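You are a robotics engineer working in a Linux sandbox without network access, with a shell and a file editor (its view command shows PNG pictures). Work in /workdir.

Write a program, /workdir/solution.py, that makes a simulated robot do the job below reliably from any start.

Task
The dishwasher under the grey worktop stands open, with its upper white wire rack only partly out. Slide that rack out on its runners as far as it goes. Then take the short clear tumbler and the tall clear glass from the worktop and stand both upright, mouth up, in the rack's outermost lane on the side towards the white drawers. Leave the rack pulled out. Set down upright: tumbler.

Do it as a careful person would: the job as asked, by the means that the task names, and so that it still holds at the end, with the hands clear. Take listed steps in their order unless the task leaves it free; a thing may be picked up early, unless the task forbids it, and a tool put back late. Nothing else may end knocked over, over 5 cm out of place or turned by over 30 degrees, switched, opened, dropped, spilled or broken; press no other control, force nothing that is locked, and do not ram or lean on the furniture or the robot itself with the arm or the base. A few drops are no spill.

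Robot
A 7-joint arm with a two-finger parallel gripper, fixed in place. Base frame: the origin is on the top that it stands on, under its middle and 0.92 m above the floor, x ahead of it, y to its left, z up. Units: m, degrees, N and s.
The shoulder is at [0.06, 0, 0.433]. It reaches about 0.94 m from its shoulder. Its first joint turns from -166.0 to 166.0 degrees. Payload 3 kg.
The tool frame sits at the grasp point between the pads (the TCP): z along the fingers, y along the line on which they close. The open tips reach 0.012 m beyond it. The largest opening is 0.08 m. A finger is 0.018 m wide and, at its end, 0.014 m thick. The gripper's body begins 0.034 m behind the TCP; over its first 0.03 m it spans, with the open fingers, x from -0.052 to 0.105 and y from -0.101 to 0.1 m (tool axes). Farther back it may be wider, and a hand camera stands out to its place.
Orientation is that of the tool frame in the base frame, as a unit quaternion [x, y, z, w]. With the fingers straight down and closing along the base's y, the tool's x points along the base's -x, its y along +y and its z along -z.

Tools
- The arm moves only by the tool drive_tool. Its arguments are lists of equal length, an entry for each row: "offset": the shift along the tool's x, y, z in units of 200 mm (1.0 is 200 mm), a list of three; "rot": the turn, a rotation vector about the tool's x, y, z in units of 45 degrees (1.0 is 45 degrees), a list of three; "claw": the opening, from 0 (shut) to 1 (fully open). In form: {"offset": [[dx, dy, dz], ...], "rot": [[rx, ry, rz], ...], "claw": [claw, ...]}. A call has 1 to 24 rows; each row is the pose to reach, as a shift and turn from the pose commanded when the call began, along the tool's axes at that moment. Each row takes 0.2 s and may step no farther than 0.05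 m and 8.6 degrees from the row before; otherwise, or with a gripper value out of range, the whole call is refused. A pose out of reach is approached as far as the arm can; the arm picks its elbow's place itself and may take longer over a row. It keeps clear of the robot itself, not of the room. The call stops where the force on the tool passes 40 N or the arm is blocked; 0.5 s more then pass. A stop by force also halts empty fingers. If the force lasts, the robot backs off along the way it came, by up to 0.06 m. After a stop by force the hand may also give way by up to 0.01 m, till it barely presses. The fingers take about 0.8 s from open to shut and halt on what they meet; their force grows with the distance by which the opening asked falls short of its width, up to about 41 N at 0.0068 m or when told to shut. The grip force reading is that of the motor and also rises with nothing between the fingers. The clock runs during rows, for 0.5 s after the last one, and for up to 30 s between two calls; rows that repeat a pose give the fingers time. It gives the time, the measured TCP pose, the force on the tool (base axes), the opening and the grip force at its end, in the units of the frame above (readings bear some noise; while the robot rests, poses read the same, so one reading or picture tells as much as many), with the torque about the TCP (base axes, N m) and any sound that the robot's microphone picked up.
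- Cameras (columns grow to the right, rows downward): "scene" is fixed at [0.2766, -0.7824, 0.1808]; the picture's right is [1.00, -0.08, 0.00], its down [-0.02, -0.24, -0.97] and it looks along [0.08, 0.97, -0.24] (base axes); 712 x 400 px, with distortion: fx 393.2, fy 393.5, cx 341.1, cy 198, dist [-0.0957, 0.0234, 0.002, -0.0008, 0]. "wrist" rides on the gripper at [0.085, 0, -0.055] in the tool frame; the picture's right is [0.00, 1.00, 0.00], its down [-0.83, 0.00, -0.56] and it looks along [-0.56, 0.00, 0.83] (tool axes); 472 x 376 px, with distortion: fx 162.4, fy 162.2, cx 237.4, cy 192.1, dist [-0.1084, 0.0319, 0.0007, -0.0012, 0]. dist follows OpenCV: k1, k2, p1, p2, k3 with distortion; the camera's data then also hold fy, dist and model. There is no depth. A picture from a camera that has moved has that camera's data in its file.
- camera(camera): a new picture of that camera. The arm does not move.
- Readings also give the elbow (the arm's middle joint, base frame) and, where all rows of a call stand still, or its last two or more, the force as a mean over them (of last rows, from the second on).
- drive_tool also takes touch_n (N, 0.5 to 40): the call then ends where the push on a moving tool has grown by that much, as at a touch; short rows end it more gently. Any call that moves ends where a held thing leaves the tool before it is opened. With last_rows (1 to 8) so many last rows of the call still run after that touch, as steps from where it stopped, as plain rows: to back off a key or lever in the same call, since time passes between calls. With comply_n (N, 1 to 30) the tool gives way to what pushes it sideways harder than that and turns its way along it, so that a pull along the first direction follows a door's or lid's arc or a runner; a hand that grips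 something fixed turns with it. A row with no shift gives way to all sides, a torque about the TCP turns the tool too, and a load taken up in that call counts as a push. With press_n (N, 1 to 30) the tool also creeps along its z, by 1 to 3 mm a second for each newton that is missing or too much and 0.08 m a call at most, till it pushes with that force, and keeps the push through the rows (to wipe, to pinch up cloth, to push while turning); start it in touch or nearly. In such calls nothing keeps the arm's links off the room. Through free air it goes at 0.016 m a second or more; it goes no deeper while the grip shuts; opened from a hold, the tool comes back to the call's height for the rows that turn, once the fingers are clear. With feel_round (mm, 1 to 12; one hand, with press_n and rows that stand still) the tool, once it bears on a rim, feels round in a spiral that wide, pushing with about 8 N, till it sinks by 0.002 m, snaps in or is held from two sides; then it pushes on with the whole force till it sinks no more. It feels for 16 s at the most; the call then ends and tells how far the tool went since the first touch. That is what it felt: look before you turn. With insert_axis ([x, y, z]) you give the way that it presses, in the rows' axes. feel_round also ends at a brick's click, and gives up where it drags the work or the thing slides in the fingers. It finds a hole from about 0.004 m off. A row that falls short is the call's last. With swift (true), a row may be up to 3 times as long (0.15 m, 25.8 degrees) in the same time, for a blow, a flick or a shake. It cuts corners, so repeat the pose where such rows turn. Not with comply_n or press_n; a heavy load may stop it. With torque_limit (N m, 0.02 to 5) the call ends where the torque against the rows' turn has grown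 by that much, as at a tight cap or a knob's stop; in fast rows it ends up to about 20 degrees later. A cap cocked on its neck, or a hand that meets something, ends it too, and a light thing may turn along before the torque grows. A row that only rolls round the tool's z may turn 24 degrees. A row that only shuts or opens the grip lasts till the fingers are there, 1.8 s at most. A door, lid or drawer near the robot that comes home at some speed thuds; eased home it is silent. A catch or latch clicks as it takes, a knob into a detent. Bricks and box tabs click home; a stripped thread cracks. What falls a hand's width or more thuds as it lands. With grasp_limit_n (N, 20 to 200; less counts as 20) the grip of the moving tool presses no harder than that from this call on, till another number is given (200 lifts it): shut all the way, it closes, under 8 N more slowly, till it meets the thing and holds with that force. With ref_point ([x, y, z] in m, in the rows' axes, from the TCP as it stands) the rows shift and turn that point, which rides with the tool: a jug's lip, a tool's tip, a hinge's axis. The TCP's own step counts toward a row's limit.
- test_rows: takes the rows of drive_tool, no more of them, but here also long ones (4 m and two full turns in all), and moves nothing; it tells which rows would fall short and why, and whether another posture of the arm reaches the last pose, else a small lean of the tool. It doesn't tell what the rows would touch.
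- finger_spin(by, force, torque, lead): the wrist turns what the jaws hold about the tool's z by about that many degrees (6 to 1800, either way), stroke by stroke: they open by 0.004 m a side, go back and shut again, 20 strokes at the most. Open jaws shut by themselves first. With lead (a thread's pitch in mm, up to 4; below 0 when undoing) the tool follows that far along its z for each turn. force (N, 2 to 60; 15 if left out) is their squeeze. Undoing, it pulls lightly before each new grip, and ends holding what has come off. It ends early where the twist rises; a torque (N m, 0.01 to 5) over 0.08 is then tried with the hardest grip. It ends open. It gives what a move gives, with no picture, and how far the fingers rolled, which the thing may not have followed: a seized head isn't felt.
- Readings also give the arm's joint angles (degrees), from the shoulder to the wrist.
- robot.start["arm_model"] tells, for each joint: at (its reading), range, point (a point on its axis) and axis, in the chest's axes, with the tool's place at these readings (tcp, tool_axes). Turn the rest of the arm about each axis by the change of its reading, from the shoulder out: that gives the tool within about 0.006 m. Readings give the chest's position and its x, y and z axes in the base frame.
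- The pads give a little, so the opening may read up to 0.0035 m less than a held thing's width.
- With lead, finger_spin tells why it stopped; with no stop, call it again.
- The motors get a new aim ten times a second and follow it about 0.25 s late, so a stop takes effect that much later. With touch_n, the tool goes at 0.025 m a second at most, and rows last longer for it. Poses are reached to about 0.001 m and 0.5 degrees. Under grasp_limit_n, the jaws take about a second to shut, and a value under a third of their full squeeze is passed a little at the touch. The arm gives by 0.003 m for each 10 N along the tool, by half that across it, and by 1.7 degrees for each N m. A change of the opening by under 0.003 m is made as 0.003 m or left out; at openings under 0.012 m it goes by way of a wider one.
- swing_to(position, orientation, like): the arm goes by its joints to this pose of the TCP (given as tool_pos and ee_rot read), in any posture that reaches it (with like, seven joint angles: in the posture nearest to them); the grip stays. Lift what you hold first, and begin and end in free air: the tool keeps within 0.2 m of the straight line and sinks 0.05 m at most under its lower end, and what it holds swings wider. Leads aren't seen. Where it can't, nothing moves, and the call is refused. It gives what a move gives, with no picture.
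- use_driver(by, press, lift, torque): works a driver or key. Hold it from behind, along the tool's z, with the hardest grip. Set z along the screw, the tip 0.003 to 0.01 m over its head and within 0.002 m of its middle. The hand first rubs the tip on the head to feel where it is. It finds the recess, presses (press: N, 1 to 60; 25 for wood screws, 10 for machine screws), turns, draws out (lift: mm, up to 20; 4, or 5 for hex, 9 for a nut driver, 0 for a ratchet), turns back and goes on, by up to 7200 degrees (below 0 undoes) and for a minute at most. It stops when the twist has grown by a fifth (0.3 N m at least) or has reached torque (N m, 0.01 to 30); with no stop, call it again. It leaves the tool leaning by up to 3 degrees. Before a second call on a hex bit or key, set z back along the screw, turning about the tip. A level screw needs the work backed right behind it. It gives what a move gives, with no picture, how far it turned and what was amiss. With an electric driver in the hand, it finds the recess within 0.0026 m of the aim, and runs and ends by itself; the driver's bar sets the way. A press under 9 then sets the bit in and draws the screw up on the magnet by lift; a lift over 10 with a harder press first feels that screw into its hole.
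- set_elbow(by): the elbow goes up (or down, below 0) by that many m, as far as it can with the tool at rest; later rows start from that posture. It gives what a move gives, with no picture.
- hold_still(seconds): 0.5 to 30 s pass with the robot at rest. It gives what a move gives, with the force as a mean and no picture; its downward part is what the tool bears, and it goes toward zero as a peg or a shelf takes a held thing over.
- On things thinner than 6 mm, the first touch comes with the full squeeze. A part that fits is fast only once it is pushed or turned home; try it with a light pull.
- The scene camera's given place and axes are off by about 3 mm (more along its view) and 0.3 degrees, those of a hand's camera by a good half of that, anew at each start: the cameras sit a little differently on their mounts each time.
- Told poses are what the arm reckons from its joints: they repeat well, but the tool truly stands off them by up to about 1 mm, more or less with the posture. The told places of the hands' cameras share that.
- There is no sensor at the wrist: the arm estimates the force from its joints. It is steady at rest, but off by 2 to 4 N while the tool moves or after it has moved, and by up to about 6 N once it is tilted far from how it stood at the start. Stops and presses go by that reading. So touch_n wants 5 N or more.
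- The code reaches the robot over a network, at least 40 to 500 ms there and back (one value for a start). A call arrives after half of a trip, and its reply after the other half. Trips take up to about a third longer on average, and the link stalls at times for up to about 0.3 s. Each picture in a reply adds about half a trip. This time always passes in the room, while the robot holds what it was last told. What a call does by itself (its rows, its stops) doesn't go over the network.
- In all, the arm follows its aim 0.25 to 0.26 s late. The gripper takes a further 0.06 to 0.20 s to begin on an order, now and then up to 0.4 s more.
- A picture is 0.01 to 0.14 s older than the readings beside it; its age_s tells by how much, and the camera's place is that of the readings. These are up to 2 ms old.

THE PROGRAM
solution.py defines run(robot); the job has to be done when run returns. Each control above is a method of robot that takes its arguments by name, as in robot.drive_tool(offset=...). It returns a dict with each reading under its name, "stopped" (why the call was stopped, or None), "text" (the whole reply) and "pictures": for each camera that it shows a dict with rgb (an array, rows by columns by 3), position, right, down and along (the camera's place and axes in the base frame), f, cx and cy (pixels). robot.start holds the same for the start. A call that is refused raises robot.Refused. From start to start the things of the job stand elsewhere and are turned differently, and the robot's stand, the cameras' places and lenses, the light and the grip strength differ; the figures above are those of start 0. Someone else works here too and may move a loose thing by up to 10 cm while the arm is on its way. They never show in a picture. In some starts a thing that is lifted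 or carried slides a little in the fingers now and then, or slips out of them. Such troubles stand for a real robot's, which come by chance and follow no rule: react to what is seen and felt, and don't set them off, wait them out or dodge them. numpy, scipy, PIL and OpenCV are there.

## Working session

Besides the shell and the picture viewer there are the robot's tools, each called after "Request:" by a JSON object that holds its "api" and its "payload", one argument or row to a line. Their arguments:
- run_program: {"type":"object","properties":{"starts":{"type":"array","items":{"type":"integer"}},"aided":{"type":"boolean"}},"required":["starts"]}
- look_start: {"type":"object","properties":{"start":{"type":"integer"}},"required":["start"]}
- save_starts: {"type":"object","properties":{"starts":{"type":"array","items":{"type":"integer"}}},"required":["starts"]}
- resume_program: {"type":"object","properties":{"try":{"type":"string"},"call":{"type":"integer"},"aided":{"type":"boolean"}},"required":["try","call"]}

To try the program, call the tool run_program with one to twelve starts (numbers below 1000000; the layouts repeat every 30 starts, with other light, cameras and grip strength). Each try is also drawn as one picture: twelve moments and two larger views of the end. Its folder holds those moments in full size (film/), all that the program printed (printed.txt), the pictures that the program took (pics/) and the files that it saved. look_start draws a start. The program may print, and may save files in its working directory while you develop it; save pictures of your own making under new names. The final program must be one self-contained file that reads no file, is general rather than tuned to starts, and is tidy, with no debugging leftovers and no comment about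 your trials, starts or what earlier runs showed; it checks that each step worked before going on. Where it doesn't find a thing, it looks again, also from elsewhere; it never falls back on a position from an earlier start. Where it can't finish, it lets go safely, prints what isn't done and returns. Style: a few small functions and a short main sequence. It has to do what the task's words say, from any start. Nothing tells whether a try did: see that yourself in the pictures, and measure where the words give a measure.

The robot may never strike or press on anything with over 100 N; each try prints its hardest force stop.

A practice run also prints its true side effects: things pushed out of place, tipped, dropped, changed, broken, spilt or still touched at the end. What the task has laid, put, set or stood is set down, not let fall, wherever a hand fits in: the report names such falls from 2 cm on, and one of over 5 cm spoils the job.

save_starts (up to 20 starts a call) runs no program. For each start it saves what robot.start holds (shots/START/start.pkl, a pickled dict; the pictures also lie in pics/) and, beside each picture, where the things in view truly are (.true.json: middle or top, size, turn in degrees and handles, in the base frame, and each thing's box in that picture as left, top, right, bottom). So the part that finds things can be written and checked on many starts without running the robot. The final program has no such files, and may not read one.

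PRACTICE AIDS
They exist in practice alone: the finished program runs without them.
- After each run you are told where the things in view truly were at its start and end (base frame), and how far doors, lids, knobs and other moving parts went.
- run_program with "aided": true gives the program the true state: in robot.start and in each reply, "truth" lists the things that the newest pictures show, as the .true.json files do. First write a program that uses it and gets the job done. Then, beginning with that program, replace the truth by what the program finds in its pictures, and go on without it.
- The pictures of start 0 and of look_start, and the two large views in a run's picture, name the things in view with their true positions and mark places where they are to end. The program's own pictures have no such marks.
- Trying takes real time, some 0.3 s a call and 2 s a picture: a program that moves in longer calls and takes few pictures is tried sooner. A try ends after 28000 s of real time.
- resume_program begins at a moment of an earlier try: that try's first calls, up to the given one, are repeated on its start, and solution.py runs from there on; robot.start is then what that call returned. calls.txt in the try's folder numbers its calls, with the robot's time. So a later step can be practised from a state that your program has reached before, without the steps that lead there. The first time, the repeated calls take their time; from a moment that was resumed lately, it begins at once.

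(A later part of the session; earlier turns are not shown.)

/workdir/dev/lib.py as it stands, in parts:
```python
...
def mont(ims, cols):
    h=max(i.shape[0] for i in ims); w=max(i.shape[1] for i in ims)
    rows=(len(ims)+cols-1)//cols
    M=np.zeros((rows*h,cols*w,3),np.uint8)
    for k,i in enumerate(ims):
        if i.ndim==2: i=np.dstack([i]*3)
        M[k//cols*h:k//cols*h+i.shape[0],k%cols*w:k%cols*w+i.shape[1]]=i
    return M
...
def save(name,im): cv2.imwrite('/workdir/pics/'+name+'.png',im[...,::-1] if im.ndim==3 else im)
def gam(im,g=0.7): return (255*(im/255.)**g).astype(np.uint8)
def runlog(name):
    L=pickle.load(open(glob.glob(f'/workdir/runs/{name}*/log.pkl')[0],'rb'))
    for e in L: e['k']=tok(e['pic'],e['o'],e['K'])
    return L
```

View /workdir/pics/b.png

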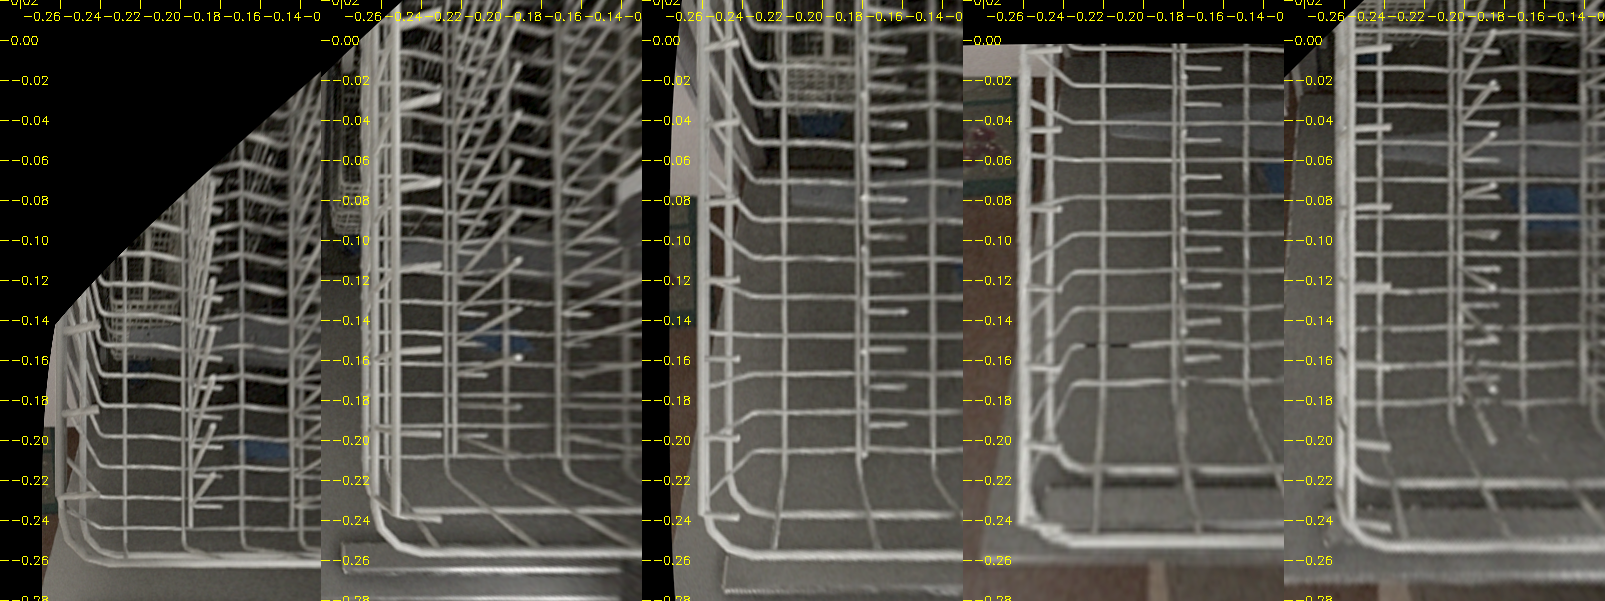

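```bash
cd /workdir; ls; ls runs dev; cat dev/lib.py dev/head.py
```

```text
dev
mont.py
pics
runs
shots
solution.py
start0
tab.py
dev:
aided_body.py
arm.py
head.py
k1.py
k2.py
k3.py
k4.py
k5.py
k6.py
k7.py
lib.py

runs:
002_start1
004_start4
005_start11
005_start16
005_start29
006_start11
007_start1
007_start10
007_start16
007_start18
007_start21
007_start25
import pickle, json, numpy as np, cv2, glob, os, sys
np.set_printoptions(precision=4, suppress=True, linewidth=200)
def mont(ims, cols):
    h=max(i.shape[0] for i in ims); w=max(i.shape[1] for i in ims)
    rows=(len(ims)+cols-1)//cols
    M=np.zeros((rows*h,cols*w,3),np.uint8)
    for k,i in enumerate(ims):
        if i.ndim==2: i=np.dstack([i]*3)
        M[k//cols*h:k//cols*h+i.shape[0],k%cols*w:k%cols*w+i.shape[1]]=i
    return M
def start(s): return pickle.load(open(f'/workdir/shots/{s}/start.pkl','rb'))
def truth(s):
    T={}
    for c in ('scene','wrist'):
        for t in json.load(open(f'/workdir/shots/{s%30}/pics/000_{c}.true.json'))['things']: T[t['name']]=t
    return T
def kframe(s):
    """origin (base frame) and R (columns u,v,z); origin = rack handle at start, on z=0"""
    r=truth(s)['upper dishwasher rack']
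    a=np.array(r['axis'],float); a/=np.linalg.norm(a)
    v=-a; u=np.cross(v,[0,0,1.])
    o=np.array(r['handles'][0]); o[2]=0
    return o,np.c_[u,v,[0,0,1.]]
def project(p,P):
    d=P-np.array(p['position']); z=d@np.array(p['along'])
    z=np.where(z>1e-3,z,np.nan)
    x=d@np.array(p['right'])/z; y=d@np.array(p['down'])/z
    k1,k2,p1,p2,k3=p['dist']; r2=x*x+y*y; g=1+r2*(k1+r2*(k2+r2*k3))
    return np.stack([p['cx']+p['f']*(x*g+2*p1*x*y+p2*(r2+2*x*x)), p['cy']+p['fy']*(y*g+p1*(r2+2*y*y)+2*p2*x*y)],-1)
def ray(p,px):
    Km=np.array([[p['f'],0,p['cx']],[0,p['fy'],p['cy']],[0,0,1]])
    q=cv2.undistortPointsIter(np.array(px,float).reshape(-1,1,2),Km,np.array(p['dist'],float),None,None,(3,50,1e-9)).reshape(-1,2)
    d=q[:,:1]*np.array(p['right'])+q[:,1:]*np.array(p['down'])+np.array(p['along'])
    return d/np.linalg.norm(d,axis=1,keepdims=True)
def tok(p,o,R):
    q=dict(p); q['position']=(np.array(p['position'])-o)@R
    for k in ('right','down','along'): q[k]=np.array(p[k])@R
    return q
def ortho(p,P):
    uv=np.nan_to_num(project(p,P),nan=-99).astype(np.float32)
    return cv2.remap(p['rgb'],uv[...,0],uv[...,1],cv2.INTER_CUBIC)
def planez(z,u0,u1,v0,v1,res):
    U,V=np.meshgrid(np.arange(u0,u1,res),np.arange(v1,v0,-res))
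    return np.dstack([U,V,np.full_like(U,z)])
def planev(v,u0,u1,z0,z1,res):
    U,Z=np.meshgrid(np.arange(u0,u1,res),np.arange(z1,z0,-res))
    return np.dstack([U,np.full_like(U,v),Z])
def planeu(u,v0,v1,z0,z1,res):
    V,Z=np.meshgrid(np.arange(v0,v1,res),np.arange(z1,z0,-res))
    return np.dstack([np.full_like(V,u),V,Z])
def ticks(im,a0,b1,res,step=0.1,grid=False):
    im=im.copy(); h,w=im.shape[:2]
    for a in np.arange(np.ceil(a0/step-1e-6)*step,a0+w*res,step):
        x=int(round((a-a0)/res)); cv2.line(im,(x,0),(x,h if grid else 8),(255,255,0),1); cv2.putText(im,f'{a:.2f}',(x+2,20),0,0.4,(255,255,0),1)
    for b in np.arange(np.floor(b1/step+1e-6)*step,b1-h*res,-step):
        y=int(round((b1-b)/res)); cv2.line(im,(0,y),(w if grid else 8,y),(255,255,0),1); cv2.putText(im,f'{b:.2f}',(10,y+4),0,0.4,(255,255,0),1)
    return im
def save(name,im): cv2.imwrite('/workdir/pics/'+name+'.png',im[...,::-1] if im.ndim==3 else im)
def gam(im,g=0.7): return (255*(im/255.)**g).astype(np.uint8)
def runlog(name):
    L=pickle.load(open(glob.glob(f'/workdir/runs/{name}*/log.pkl')[0],'rb'))
    for e in L: e['k']=tok(e['pic'],e['o'],e['K'])
    return L
import pickle, time
import numpy as np
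from scipy.spatial.transform import Rotation as Ro
np.set_printoptions(precision=4, suppress=True, linewidth=200)

def tool(heading, lean=(0, 0)):
    return (Ro.from_rotvec(np.radians([-lean[1], lean[0], 0])) * Ro.from_euler('z', heading, degrees=True)).as_matrix() @ np.diag([-1., 1, -1])

class Arm:
    def __init__(s, robot, o=None, K=None):
        s.robot, s.last, s.claw = robot, robot.start, 1.0
        s.log = []
        if o is None:
            T = {t['name']: t for t in robot.start['truth']}
            r = T['upper dishwasher rack']
            a = np.array(r['axis'], float); a /= np.linalg.norm(a)
            o = np.array(r['handles'][0]) - a * (r['now'] - 0.18); o[2] = 0
            K = np.c_[np.cross(-a, [0, 0, 1.]), -a, [0, 0, 1.]]
        s.o, s.K = o, K
    def pose(s):
        return (np.array(s.last['tool_pos']) - s.o) @ s.K, s.K.T @ Ro.from_quat(s.last['ee_rot']).as_matrix()
    def show(s, tag=''):
        l = s.last
        print(tag, 't', l['time_s'], 'p', s.pose()[0], 'F', (np.array(l['wrist_force']) @ s.K).round(1), 'w', l['grip_width'], l['gripper_force'], 'q', np.round(l['joint angles']).astype(int), l['stopped'] or '', [x for x in l['text'].split('\n') if 'sound' in x.lower() or 'heard' in x.lower()] or '')
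    def go(s, p=None, R=None, claw=None, step=0.04, turn=7, hold=0, tag='', **kw):
        p0, R0 = s.pose()
        p = p0 if p is None else np.array(p, float); R = R0 if R is None else R
        if claw is not None: s.claw = claw
        d = R0.T @ (p - p0); rv = Ro.from_matrix(R0.T @ R).as_rotvec(degrees=True)
        n = max(1, int(np.ceil(max(np.linalg.norm(d) / step, np.linalg.norm(rv) / turn))))
        ts = list(np.arange(1, n + 1) / n) + [1] * hold
        more = len(ts) > 24
        ts = ts[:24]
        s.last = s.robot.drive_tool(offset=[list(d * t / .2) for t in ts], rot=[list(rv * t / 45) for t in ts], claw=[s.claw] * len(ts), **kw)
        s.show(tag)
        if more and not s.last['stopped']: return s.go(p, R, None, step, turn, hold, tag, **kw)
        return s.last
    def look(s, cam='wrist', tag=''):
        r = s.robot.camera(camera=cam)
        s.log.append(dict(tag=tag, cam=cam, pic=dict(r['pictures'][cam]), truth=r.get('truth'), pose=s.pose(), o=s.o, K=s.K, w=s.last['grip_width']))
        pickle.dump(s.log, open('log.pkl', 'wb'))
        return r
```

```bash
cd /workdir; cat dev/aided_body.py; cat dev/arm.py
```

```text
GL = {'plain tumbler': (0.100, 0.033), 'tall glass': (0.150, 0.030)}
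def hand_spheres():
    S = [(0, y, z, r) for y in np.linspace(-0.08, 0.08, 9) for z, r in ((-0.056, 0.024), (-0.09, 0.032))]
    S += [(0, y, z, 0.012) for y in (-0.05, 0.05) for z in (0.004, -0.012)] + [(0, y, -0.025, 0.014) for y in (-0.058, 0.058)]
    S += [(0.09, 0, -0.063, 0.022), (0.06, 0, -0.08, 0.015), (-0.032, 0, -0.063, 0.026)] + [(0, 0, z, 0.048) for z in (-0.14, -0.19, -0.24)]
    return np.array(S)
HAND = hand_spheres()
def grip_R(heading, lean):
    return tool(heading) @ Ro.from_euler('y', -lean, degrees=True).as_matrix()
def depth(lean): return 0.025 - 0.0004 * lean
def plan(c, h, obst):
    best = None
    for lean in (0, 10, 20, 30):
        for hd in range(-90, 136, 15):
            R = grip_R(hd, lean); P = HAND[:, :3] @ R.T + [c[0], c[1], h - depth(lean)]
            cl = (0.36 - P[:, 0] - HAND[:, 3]).min()
            if len(obst):
                d = P[:, None] - obst[None]; d[..., 2] = np.maximum(d[..., 2], 0)
                cl = min(cl, (np.linalg.norm(d, axis=2).min(1) - HAND[:, 3]).min())
            sc = min(cl, 0.02) - 0.0003 * lean - 0.00002 * abs(hd) - (1 if cl < 0.004 else 0)
            if best is None or sc > best[0]: best = (sc, hd, lean, cl)
    return best
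def things(a, T, r):
    for t in r.get('truth') or []:
        T[t['name']] = t
def obstacles(a, T, name):
    out = []
    for n, t in T.items():
        if n == name or 'size' not in t or 'centre' not in t or n == 'beige pot holder': continue
        c = (np.array(t['centre']) - a.o) @ a.K; s = np.array(t['size'])
        if n in GL or 'salt' in n:
            out += [[c[0] + s[0] / 2 * np.cos(x), c[1] + s[0] / 2 * np.sin(x), c[2] + s[2] / 2] for x in np.linspace(0, 6.28, 30)]
        else:
            Rz = a.K.T @ Ro.from_euler('z', t['yaw'], degrees=True).as_matrix()
            out += [c + Rz @ (s / 2 * [x, y, 1]) for x in np.linspace(-1, 1, 8) for y in np.linspace(-1, 1, 14)]
    return np.array(out)


def settle(a):
    q = a.last['joint angles']
    if abs(q[2]) < 15 and abs(q[4]) < 30: return
    p = a.last['tool_pos']; x = Ro.from_quat(a.last['ee_rot']).as_matrix()[:, 0]
    az = np.degrees(np.arctan2(p[1], p[0] - 0.06)); j7 = (az - np.degrees(np.arctan2(-x[1], -x[0])) + 225) % 360 - 225
    a.last = a.robot.swing_to(position=p, orientation=a.last['ee_rot'], like=[az, 5, 0, 140, 0, 35, j7]); a.show('settle')
def nudge(a, d, hold=2):
    R = a.pose()[1]
    a.last = a.robot.drive_tool(offset=[list(R.T @ d / .2)] * (1 + hold), rot=[[0, 0, 0]] * (1 + hold), claw=[a.claw] * (1 + hold)); a.show('nudge')
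    return np.array(a.last['wrist_force']) @ a.K
def survey(a, T, tag):
    for p, R in (([0.03, 0.22, 0.32], tool(0, (20, 0))), ([0.03, 0.48, 0.32], tool(0, (20, 0))), ([0.2, 0.48, 0.32], tool(0)), ([0.2, 0.22, 0.32], tool(0))):
        a.go(p, R); things(a, T, a.look(tag=tag))
    things(a, T, a.look('scene', tag=tag))
def run(robot):
    a = Arm(robot); T = {}
    things(a, T, robot.start)
    p, R = a.pose()
    a.go([p[0], p[1], 0.27], R)
    a.go([0.02, 0.02, 0.27], tool(0)); settle(a); a.look(tag='rack0')
    a.go([0.0, -0.1, 0.12], tool(0))
    a.go([-0.08, -0.10, -0.05], tool(0, (0, -20))); a.look(tag='rack1')
    a.go([-0.11, -0.03, -0.2], tool(0, (0, -30)), claw=0.5)
    a.go([-0.11, 0.002, -0.255], tool(0, (0, -30)), step=0.01)
    a.go(claw=0.0, hold=4, grasp_limit_n=20)
    a.go([-0.11, -0.10, -0.255], tool(0, (0, -25)), step=0.01, turn=2, tag='pull')
    a.go([-0.11, -0.24, -0.255], tool(0), step=0.01, turn=2, tag='pull')
    f0 = nudge(a, np.array([0, -0.002, 0]))
    for k in range(20):
        if nudge(a, np.array([0, -0.002, 0]))[1] > f0[1] + 10 or a.last['stopped']: break
    a.go(claw=0.5, hold=3)
    p, R = a.pose()
    a.go(p + [0, 0, 0.08], R)
    a.go([-0.08, -0.16, -0.06], tool(0), claw=1); a.look(tag='rack3')
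    a.go([0.02, -0.14, 0.1], tool(0)); a.go([0.08, 0.02, 0.3], tool(0)); settle(a)
    survey(a, T, 'survey')
    for name, v in (('plain tumbler', -0.105), ('tall glass', -0.19)):
        h, r = GL[name]
        for k in range(3):
            c = (np.array(T[name]['centre']) - a.o) @ a.K
            ob = obstacles(a, T, name)
            sc, hd, lean, cl = plan(c, h, ob); print('PLAN', name, c, hd, lean, cl)
            R = grip_R(hd, lean)
            a.go([c[0], c[1], 0.25], R); things(a, T, a.look(tag='high ' + name))
            if np.linalg.norm((np.array(T[name]['centre']) - a.o) @ a.K - c) > 0.002: print('MOVED'); continue
            a.go([c[0], c[1], h + 0.04], R); things(a, T, a.look(tag='hover ' + name))
            if np.linalg.norm((np.array(T[name]['centre']) - a.o) @ a.K - c) > 0.002: print('MOVED'); a.go([c[0], c[1], 0.27], R); continue
            break
        z0 = h - depth(lean)
        a.go([c[0], c[1], z0], R, step=0.008)
        a.go(claw=0, hold=5, grasp_limit_n=200); things(a, T, a.look(tag='grip ' + name))
        exit_ = np.array([np.clip(c[0], -0.03, 0.12), -0.06])
        line = np.linspace(c[:2], exit_, 40)
        near = ob[np.linalg.norm(ob[:, None, :2] - line[None], axis=2).min(1) < 0.13] if len(ob) else ob
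        up = (near[:, 2].max() if len(near) else 0) + 0.04
        z = -0.346 + z0; R2 = grip_R(0, lean)
        lost = False
        for p, RR, tag in (([c[0] - 0.01 * (lean > 0), c[1], z0 + up], R, 'lift'), ([*exit_, z0 + up], R, 'edge'), ([-0.05, -0.17, 0.05], R2, ''), ([-0.192, -0.17, z + 0.16], R2, 'carry'), ([-0.192, v, z + 0.14], R2, 'over'), ([-0.192, v, z + 0.034], R2, '')):
            a.go(p, RR, step=0.02, tag=tag)
            if a.last['stopped'] or a.last['grip_width'] < 0.05: lost = True; break
            if tag: a.look(tag=tag + ' ' + name)
        if lost:
            print('LOST', name, a.last['text']); a.look(tag='lost ' + name); p, R = a.pose(); a.go([p[0], p[1], 0.3], R, claw=1); survey(a, T, 'after'); return
        f0 = nudge(a, np.array([0, 0, -0.002]))
        for k in range(22):
            if nudge(a, np.array([0, 0, -0.002]))[2] > f0[2] + 6: break
        a.show('DOWN'); a.look(tag='down ' + name)
        nudge(a, np.array([0, 0, 0.001]))
        a.go(claw=1, hold=4)
        a.go([-0.192, v, z + 0.08], R2, step=0.01)
        T.pop(name)
        a.go([-0.10, -0.16, -0.08], tool(0)); a.look(tag='check ' + name)
        a.go([-0.12, -0.15, -0.06], tool(0, (20, 0))); a.look(tag='check ' + name)
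        if name == 'plain tumbler':
            a.go([0.02, -0.14, 0.1], tool(0)); a.go([0.08, 0.02, 0.3], tool(0)); settle(a)
    a.look('scene', tag='end')
    print('\n' * 3000)
from lib import *
from scipy.spatial.transform import Rotation as Ro
from scipy.optimize import least_squares
LO=np.array([-164,-99,-164,6,-164,-33,-209.]); HI=np.array([164,99,164,174,164,179,119.])
def frames(q):
    q=np.radians([q[0],q[1],q[2],-q[3],q[4],180-q[5],q[6]+45])
    T=np.eye(4); T[:3,3]=[0.06,0,0.1]; F=[]
    for (a,d,al),t in zip([(0,.333,0),(0,0,-90),(0,.316,90),(.0825,0,90),(-.0825,.384,-90),(0,0,90),(.088,0,90)],q):
        al=np.radians(al); c,s,ca,sa=np.cos(t),np.sin(t),np.cos(al),np.sin(al)
        T=T@np.array([[c,-s,0,a],[s*ca,c*ca,-sa,-d*sa],[s*sa,c*sa,ca,d*ca],[0,0,0,1]]); F.append(T)
    E=np.eye(4); E[:3,:3]=Ro.from_euler('z',135,degrees=True).as_matrix(); E[2,3]=0.207
    F.append(T@E); return F
def seg(a,b,r,n): return [(*(np.array(a)+(np.array(b)-a)*t),r) for t in np.linspace(0,1,n)]
SPH={3:seg((0,0,-.06),(0,0,.06),.06,3)+seg((-.0825,.04,0),(-.0825,.11,0),.06,2),
 4:seg((0,0,-.26),(0,0,-.2),.057,3)+seg((0,.04,-.18),(0,.09,-.09),.035,4)+seg((0,.095,-.09),(0,.09,-.02),.03,3)+seg((0,.05,0),(0,.082,0),.052,2),
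 5:seg((0,0,-.02),(0,0,.01),.05,2)+seg((.088,-.01,0),(.088,.04,0),.047,3)+[(0.045,0.015,0,.05)],
 6:[(0,0,.075,.045),(.045,.045,.08,.03),(.06,.06,.085,.025)],
 7:seg((0,-.08,-.055),(0,.08,-.055),.024,7)+seg((0,-.075,-.085),(0,.075,-.085),.03,7)+[(.09,0,-.063,.02),(-.035,0,-.065,.025)]}
def spheres(q):
    F=frames(q); out=[]
    for k,S in SPH.items():
        S=np.array(S); out.append(np.c_[S[:,:3]@F[k][:3,:3].T+F[k][:3,3],S[:,3],np.full(len(S),k)])
    return np.vstack(out)
BOX={'top':([-2,.095,-.085],[.36,.8,0]),'cab':([-2,.11,-.9],[-.28,.8,0]),'wall':([.355,-2,-1],[1,2,2]),'valve':([.27,-.14,.03],[.36,-.06,.15]),'sill':([.29,-2,.22],[.4,.06,.28]),'back':([-2,.78,-1],[1,1,2])}
def clear(q,o,R):
    S=spheres(q); P=(S[:,:3]-o)@R; best=(9,)
    for n,(lo,hi) in BOX.items():
        d=np.linalg.norm(np.maximum(np.maximum(lo-P,P-hi),0),axis=1)-S[:,3]
        if d.min()<best[0]: best=(round(d.min(),3),n,int(S[d.argmin(),4]))
    return best
def ikstep(q,p,Rt,pref=None,it=30):
    q=np.array(q,float)
    for _ in range(it):
        F=frames(q); T=F[7]
        e=np.r_[p-T[:3,3],0.3*Ro.from_matrix(Rt@T[:3,:3].T).as_rotvec()]
        if np.abs(e).max()<1e-5: break
        J=np.array([np.r_[np.cross(f[:3,2]*s,T[:3,3]-f[:3,3]),0.3*f[:3,2]*s] for f,s in zip(F[:7],(1,1,1,-1,1,-1,1))]).T
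        dq=J.T@np.linalg.solve(J@J.T+1e-5*np.eye(6),e)
        dq*=min(1,0.2/np.abs(dq).max())
        q=np.clip(q+np.degrees(dq),LO,HI)
    return q,np.abs(e).max()
def follow(q,p,Rt,n=15):
    T=frames(q)[7]; rv=Ro.from_matrix(Rt@T[:3,:3].T).as_rotvec(); Q=[]
    for t in np.linspace(0,1,n+1)[1:]:
        q,e=ikstep(q,T[:3,3]+t*(p-T[:3,3]),Ro.from_rotvec(t*rv).as_matrix()@T[:3,:3]); Q.append((q,e))
    return Q
def tool(heading,lean=(0,0)):
    """heading: where the camera looks (deg); lean: degrees the top leans to +u,+v"""
    return (Ro.from_rotvec(np.radians([-lean[1],lean[0],0]))*Ro.from_euler('z',heading,degrees=True)).as_matrix()@np.diag([-1.,1,-1])
if __name__=='__main__':
    d=start(0); print(frames(d['arm_model']['at'])[7], d['tool_pos'])
    for s in (1,11,0,23):
      o,R=kframe(s); q0=start(s)['arm_model']['at']
      for u in (-0.17,-0.075,0.0):
       for hd in (0,-90):
        for tl in (0,15,30,45):
            q=follow(q0,o+R@[u,-.15,.2],R@tool(hd))[-1][0]
            Q=follow(q,o+R@[u,-.1,-.15],R@tool(hd,(0,-tl)));Q+=follow(Q[-1][0],o+R@[u,0,-.255],R@tool(hd,(0,-tl)))
            Q2=follow(Q[-1][0],o+R@[u,-.27,-.255],R@tool(hd,(0,-tl)))
            print(s,u,hd,tl,min(clear(q,o,R) for q,e in Q),Q[-1][0].round(),'end',Q2[-1][0].round(),round(Q2[-1][1],4))
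```

```bash
cd /workdir; ls runs/007_start10 runs/007_start10/film | head -60; cat runs/007_start10/printed.txt | grep -v '^$' | tail -30; ls pics | tail -30; python3 -c "
import json;print(json.dumps(json.load(open('shots/0/pics/000_scene.true.json')),indent=0)[:3500])"
```

```text
runs/007_start10:
calls.txt
film
film.png
log.pkl
pics
printed.txt
solution.py

runs/007_start10/film:
00_0s.png
01_12s.png
02_31s.png
03_43s.png
04_49s.png
05_67s.png
06_79s.png
07_96s.png
08_109s.png
09_121s.png
10_144s.png
11_144s.png
 t 108.8 p [0.3103 0.393  0.2512] F [0.2 1.2 1.5] w 0.0798 0.0 q [ 63  38  -1  99 -32  16  46]  
 t 110.5 p [0.309  0.3924 0.1903] F [0.4 0.6 1.9] w 0.0798 0.1 q [ 65  46  -4  97 -34  10  49]  
 t 112.6 p [0.3094 0.3931 0.1367] F [0.8 1.2 1.6] w 0.0798 0.1 q [ 67  53  -7  94 -34   7  52]  
 t 114.8 p [0.3089 0.3923 0.1364] F [0.7 2.3 2.5] w 0.0628 39.4 q [ 67  52  -7  94 -34   6  52]  
lift t 116.0 p [0.2991 0.393  0.1775] F [ 1.3  1.5 -2.9] w 0.0628 39.9 q [ 67  46  -7  99 -34   8  52]  
edge t 121.4 p [ 0.1276 -0.042   0.1748] F [ 1.1  2.6 -1.1] w 0.0628 40.1 q [ 14  33  -4 127 -74 -19  44]  
edge t 122.3 p [ 0.1202 -0.0597  0.1768] F [ 1.1  1.1 -0.8] w 0.0628 39.5 q [  7  34   0 124 -84 -18  49]  
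 t 125.4 p [-0.0508 -0.1699  0.0503] F [ 1.3  0.7 -1.8] w 0.0628 39.8 q [-24  50   7 133 -54 -27 -12]  
carry t 127.7 p [-0.1921 -0.169  -0.0486] F [ 1.8  1.6 -2.2] w 0.0628 40.4 q [-49  66  10 135 -47 -29 -47]  
over t 128.8 p [-0.1932 -0.1904 -0.0686] F [ 0.4  2.1 -1.5] w 0.0628 39.9 q [-53  70  12 128 -50 -25 -47]  
 t 130.2 p [-0.1859 -0.1935 -0.0967] F [-0.4  1.2 -1.7] w 0.062 37.3 q [-52  76  12 123 -50 -25 -48] stopped in row 4: the force on the tool passed its limit at 50 N (the readings are from after the stop); the commanded pose is now the measured one 
LOST tall glass time_s: 130.2
tool_pos: [0.4614, -0.0973, -0.0967]
ee_rot: [-0.372, 0.889, 0.097, 0.249]
wrist_force: [-1.1, 0.6, -1.7]
wrist_torque: [0.01, -0.24, 0.09]
grip_width: 0.062
gripper_force: 37.3
joint angles: [-52.4, 75.9, 12.0, 123.1, -50.3, -25.4, -47.6]
elbow: [0.273, -0.248, 0.4318]
joints allow a turn about the tool's z of: [300.0, -180.0]
chest position: [0.0002, -0.0, 0.4329]
chest axes: [[1.0, -0.0001, 0.0], [0.0001, 1.0, 0.0], [0.0, 0.0, 1.0]]
stops so far: 1, the hardest at 50 N
stopped in row 4: the force on the tool passed its limit at 50 N (the readings are from after the stop); the commanded pose is now the measured one
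 t 133.0 p [-0.1865 -0.1937  0.2998] F [ 1.7  2.1 -0.8] w 0.08 0.1 q [-130   49   94  159  -46   27  -40]  
 t 136.7 p [0.0289 0.2184 0.3209] F [ 1.2 -0.2 -0.3] w 0.08 0.1 q [-88  -1 140 133   3  67   5]  
 t 139.5 p [0.0307 0.4807 0.32  ] F [-0.3 -1.8  0.8] w 0.08 0.0 q [-66 -19 141 113  23  72  19]  
 t 141.2 p [0.1995 0.4792 0.3206] F [ 0.3 -0.7  1. ] w 0.08 0.0 q [-73 -37 138  93  27  61  13]  
 t 144.1 p [0.2014 0.2227 0.3188] F [ 0.5 -1.3  1.7] w 0.08 0.1 q [-83 -25 130 112  24  53 -10]  
a.png
b.png
hand.png
m_scene_0.png
m_scene_15.png
m_wrist_0.png
m_wrist_15.png
ortho.png
rackfront.png
{
"time_s": 0.0,
"things": [
{
"name": "upper dishwasher rack",
"centre": [
0.292,
0.261,
-0.32
],
"handles": [
[
0.456,
0.1,
-0.252
]
],
"moves": "slides",
"axis": [
0.71,
-0.71,
0.0
],
"now": 0.18,
"shut_open": [
0.0,
0.44
],
"box": [
263,
212,
427,
350
]
},
{
"name": "plain tumbler",
"centre": [
0.492,
0.353,
0.05
],
"size": [
0.068,
0.065,
0.1
],
"yaw": 11.0,
"tilt": 0,
"foot_top_z": [
0.0,
0.1
],
"box": [
373,
129,
397,
165
]
},
{
"name": "upper rack glass lane",
"top": [
0.157,
0.129,
-0.346
],
"size": [
0.08,
0.4
],
"yaw": 45.0
},
{
"name": "tall glass",
"centre": [
0.272,
0.51,
0.075
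],
"size": [
0.064,
0.062,
0.15
],
"yaw": 64.0,
"tilt": 0,
"foot_top_z": [
0.0,
0.15
],
"box": [
299,
110,
319,
157
]
},
{
"name": "dishwasher water valve",
"centre": [
0.729,
0.23,
0.109
],
"handles": [
[
0.728,
0.229,
0.109
]
],
"moves": "turns",
"axis": [
-0.71,
-0.71,
0.0
],
"pivot": [
0.78,
0.281,
0.109
],
"now": 180.0,
"shut_open": [
0.0,
180.0
],
"box": [
472,
123,
491,
138
]
}
]
}
```

View /workdir/start0/pics/000_scene.png

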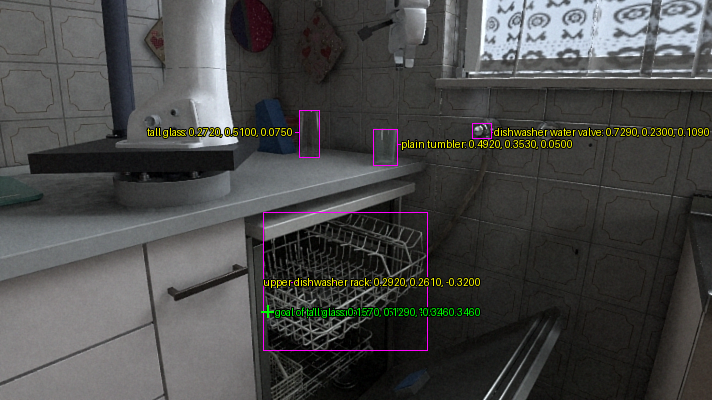

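```bash
cd /workdir/dev; cat > k8.py <<'E'
from lib import *
L=runlog('007_start10')
print([(e['tag'],e['pose'][0].round(3)) for e in L])
ims=[cv2.resize(gam(e['pic']['rgb']),None,fx=2,fy=2,interpolation=cv2.INTER_CUBIC) for e in L if e['tag'] in ('rack3','check plain tumbler','lost tall glass')]
save('a',mont(ims,2))
E
python3 k8.py
```

```text
[('rack0', array([0.02, 0.02, 0.27])), ('rack1', array([-0.08 , -0.099, -0.05 ])), ('rack3', array([-0.08 , -0.159, -0.06 ])), ('survey', array([0.03 , 0.219, 0.321])), ('survey', array([0.031, 0.48 , 0.319])), ('survey', array([0.201, 0.48 , 0.32 ])), ('survey', array([0.2  , 0.219, 0.32 ])), ('survey', array([0.2  , 0.219, 0.32 ])), ('high plain tumbler', array([0.024, 0.365, 0.25 ])), ('hover plain tumbler', array([0.023, 0.364, 0.14 ])), ('grip plain tumbler', array([0.023, 0.364, 0.075])), ('lift plain tumbler', array([0.024, 0.363, 0.115])), ('edge plain tumbler', array([ 0.026, -0.06 ,  0.114])), ('carry plain tumbler', array([-0.192, -0.17 , -0.111])), ('over plain tumbler', array([-0.193, -0.105, -0.131])), ('down plain tumbler', array([-0.19 , -0.106, -0.271])), ('check plain tumbler', array([-0.1  , -0.16 , -0.079])), ('check plain tumbler', array([-0.12 , -0.15 , -0.061])), ('high tall glass', array([0.31 , 0.393, 0.251])), ('hover tall glass', array([0.309, 0.392, 0.19 ])), ('grip tall glass', array([0.309, 0.392, 0.136])), ('lift tall glass', array([0.299, 0.393, 0.178])), ('edge tall glass', array([ 0.12 , -0.06 ,  0.177])), ('carry tall glass', array([-0.192, -0.169, -0.049])), ('over tall glass', array([-0.193, -0.19 , -0.069])), ('lost tall glass', array([-0.186, -0.194, -0.097])), ('after', array([0.029, 0.218, 0.321])), ('after', array([0.031, 0.481, 0.32 ])), ('after', array([0.199, 0.479, 0.321])), ('after',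 array([0.201, 0.223, 0.319])), ('after', array([0.201, 0.223, 0.319]))]
```

View /workdir/pics/a.png

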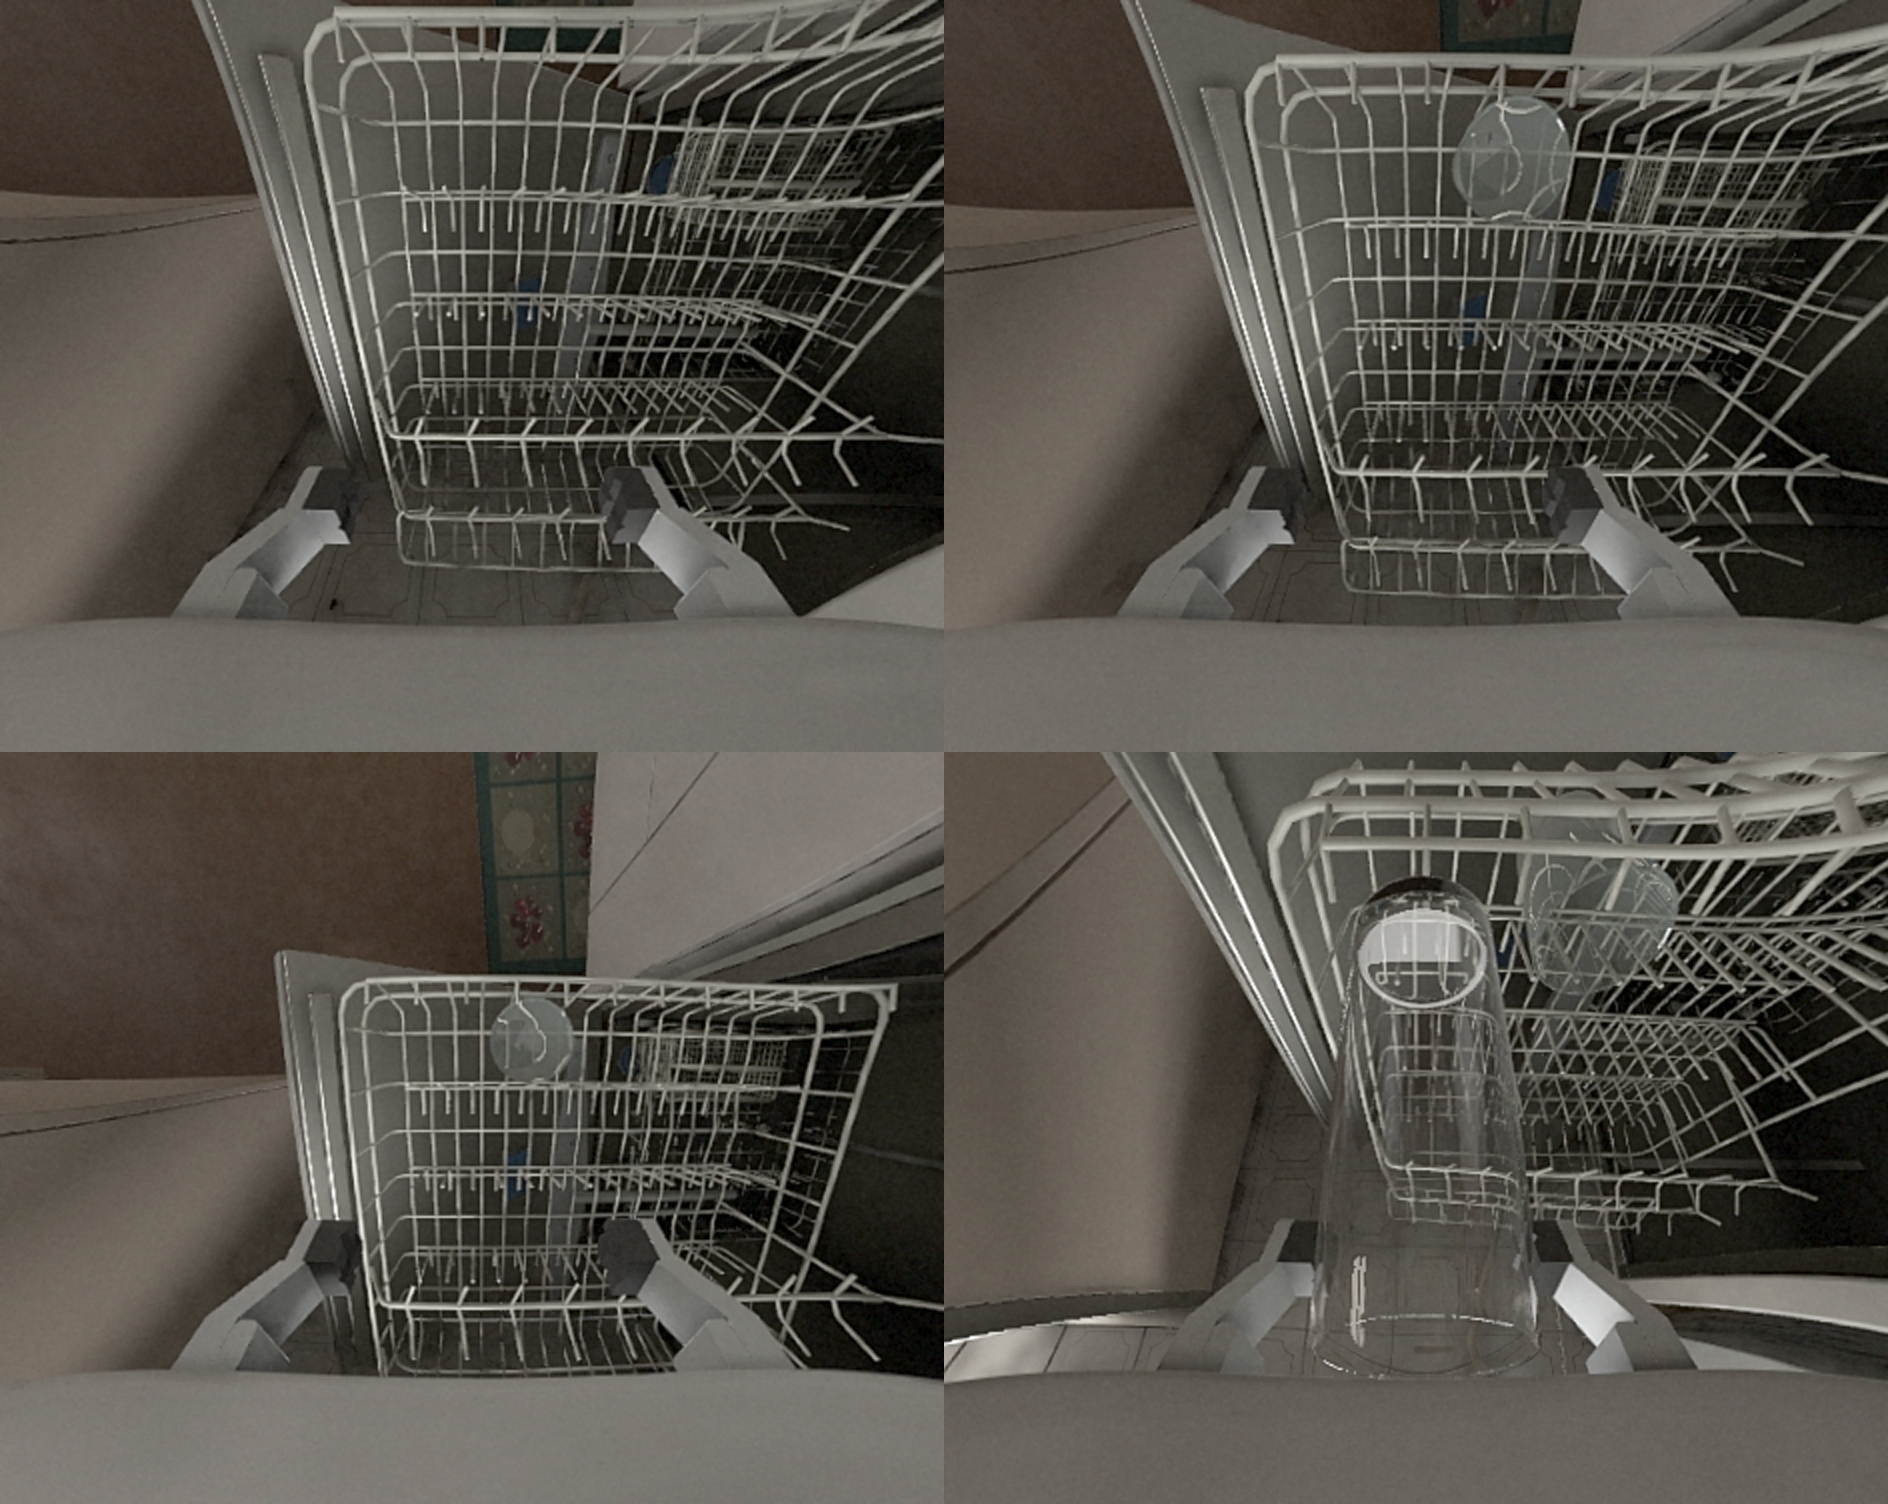

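```bash
cd /workdir; for s in 16 18 21 25; do grep -v '^$' runs/007_start$s/printed.txt | grep -A2 -E '^over|PLAN' | grep -E 'over|stopped|PLAN' | cut -c1-200; done; grep -n '' runs/007_start16/calls.txt | tail -32 | cut -c1-150
```

```text
PLAN plain tumbler [-0.043  0.309  0.05 ] -45 10 0.020859459010196136
over t 86.3 p [-0.192  -0.1052 -0.127 ] F [-0.2 -1.2 -2.6] w 0.0643 40.0 q [ 26  74  12 132   6 -31 -66]  
PLAN tall glass [-0.036  0.216  0.075] 0 0 0.18042901157640448
over t 153.8 p [-0.1919 -0.1898 -0.0813] F [ 0.6  0.8 -3.7] w 0.0634 40.1 q [ 38  60  -2 130  -7 -10 -46]  
 t 155.6 p [-0.1843 -0.1949 -0.1078] F [ 0.  -0.9 -0.9] w 0.0631 39.2 q [ 39  65  -2 125  -7 -10 -46] stopped in row 4: the force on the tool passed its limit at 40 N (the readings are from after the 
PLAN plain tumbler [0.2524 0.4801 0.05  ] 0 0 0.030427014940055862
over t 97.4 p [-0.1926 -0.1045 -0.1299] F [ 0.9 -1.6  0. ] w 0.0645 30.2 q [-10  70   4 133  10 -24 -63]  
PLAN tall glass [0.1124 0.548  0.075 ] 45 0 0.021232713270445236
over t 177.1 p [-0.1928 -0.1898 -0.0813] F [ 1.5  1.5 -1.6] w 0.0623 30.7 q [-15  60   4 131  15 -12 -73]  
 t 179.1 p [-0.1865 -0.1936 -0.1094] F [ 0.8 -1.6 -2.6] w 0.0617 28.1 q [-15  66   3 126  14 -12 -72] stopped in row 4: the force on the tool passed its limit at 47 N (the readings are from after the 
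PLAN plain tumbler [0.1365 0.4957 0.05  ] -15 0 0.02047435468517625
over t 83.3 p [-0.1929 -0.1049 -0.1311] F [-0.6 -0.8 -3.3] w 0.0641 40.3 q [ -6  71   0 133   0 -24 -52]  
PLAN tall glass [0.2659 0.5501 0.075 ] 0 0 0.028172395948946476
over t 150.9 p [-0.1914 -0.1901 -0.0808] F [-1.7 -0.1 -3.9] w 0.063 41.3 q [-13  60   0 131   1 -12 -60]  
 t 152.5 p [-0.1846 -0.195  -0.1098] F [1.3 0.9 4.3] w 0.0619 35.8 q [-13  65   0 126   0 -12 -59] stopped in row 4: the force on the tool passed its limit at 52 N (the readings are from after the sto
PLAN plain tumbler [0.1124 0.1506 0.05  ] 0 0 0.06366459504334566
PLAN plain tumbler [0.1697 0.1796 0.05  ] 15 0 0.021087089666556216
PLAN plain tumbler [0.1775 0.1831 0.05  ] 30 0 0.027093648821285208
over t 85.0 p [-0.1923 -0.1049 -0.1302] F [-0.7 -1.1 -2. ] w 0.0653 24.1 q [-22  73  -1 138  -2 -31 -65]  
PLAN tall glass [0.2284 0.2807 0.075 ] 0 0 0.07360450967674517
over t 147.8 p [-0.1919 -0.1899 -0.0806] F [-0.6 -0.2 -2.7] w 0.0619 23.4 q [-25  60  -5 136 -16 -17 -57]  
 t 149.4 p [-0.1866 -0.1951 -0.1089] F [-0.6 -1.9 -3. ] w 0.0618 22.9 q [-24  66  -5 132 -16 -18 -57] stopped in row 4: the force on the tool passed its limit at 42 N (the readings are from after the 
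81:81 126.5 s camera
82:82 128.6 s drive_tool
83:83 130.7 s drive_tool
84:84 132.1 s swing_to
85:85 134.2 s drive_tool
86:86 134.5 s camera
87:87 135.7 s drive_tool
88:88 136.0 s camera
89:89 138.7 s drive_tool
90:90 140.8 s drive_tool
91:91 141.1 s camera
92:92 142.6 s drive_tool
93:93 142.8 s camera
94:94 146.5 s drive_tool
95:95 146.7 s camera
96:96 149.4 s drive_tool
97:97 152.2 s drive_tool
98:98 152.4 s camera
99:99 153.8 s drive_tool
100:100 154.0 s camera
101:101 155.6 s drive_tool
102:102 155.9 s camera
103:103 159.0 s drive_tool
104:104 162.1 s drive_tool
105:105 162.3 s camera
106:106 165.4 s drive_tool
107:107 165.6 s camera
108:108 168.2 s drive_tool
109:109 168.5 s camera
110:110 170.8 s drive_tool
111:111 171.0 s camera
112:112 171.4 s camera
```

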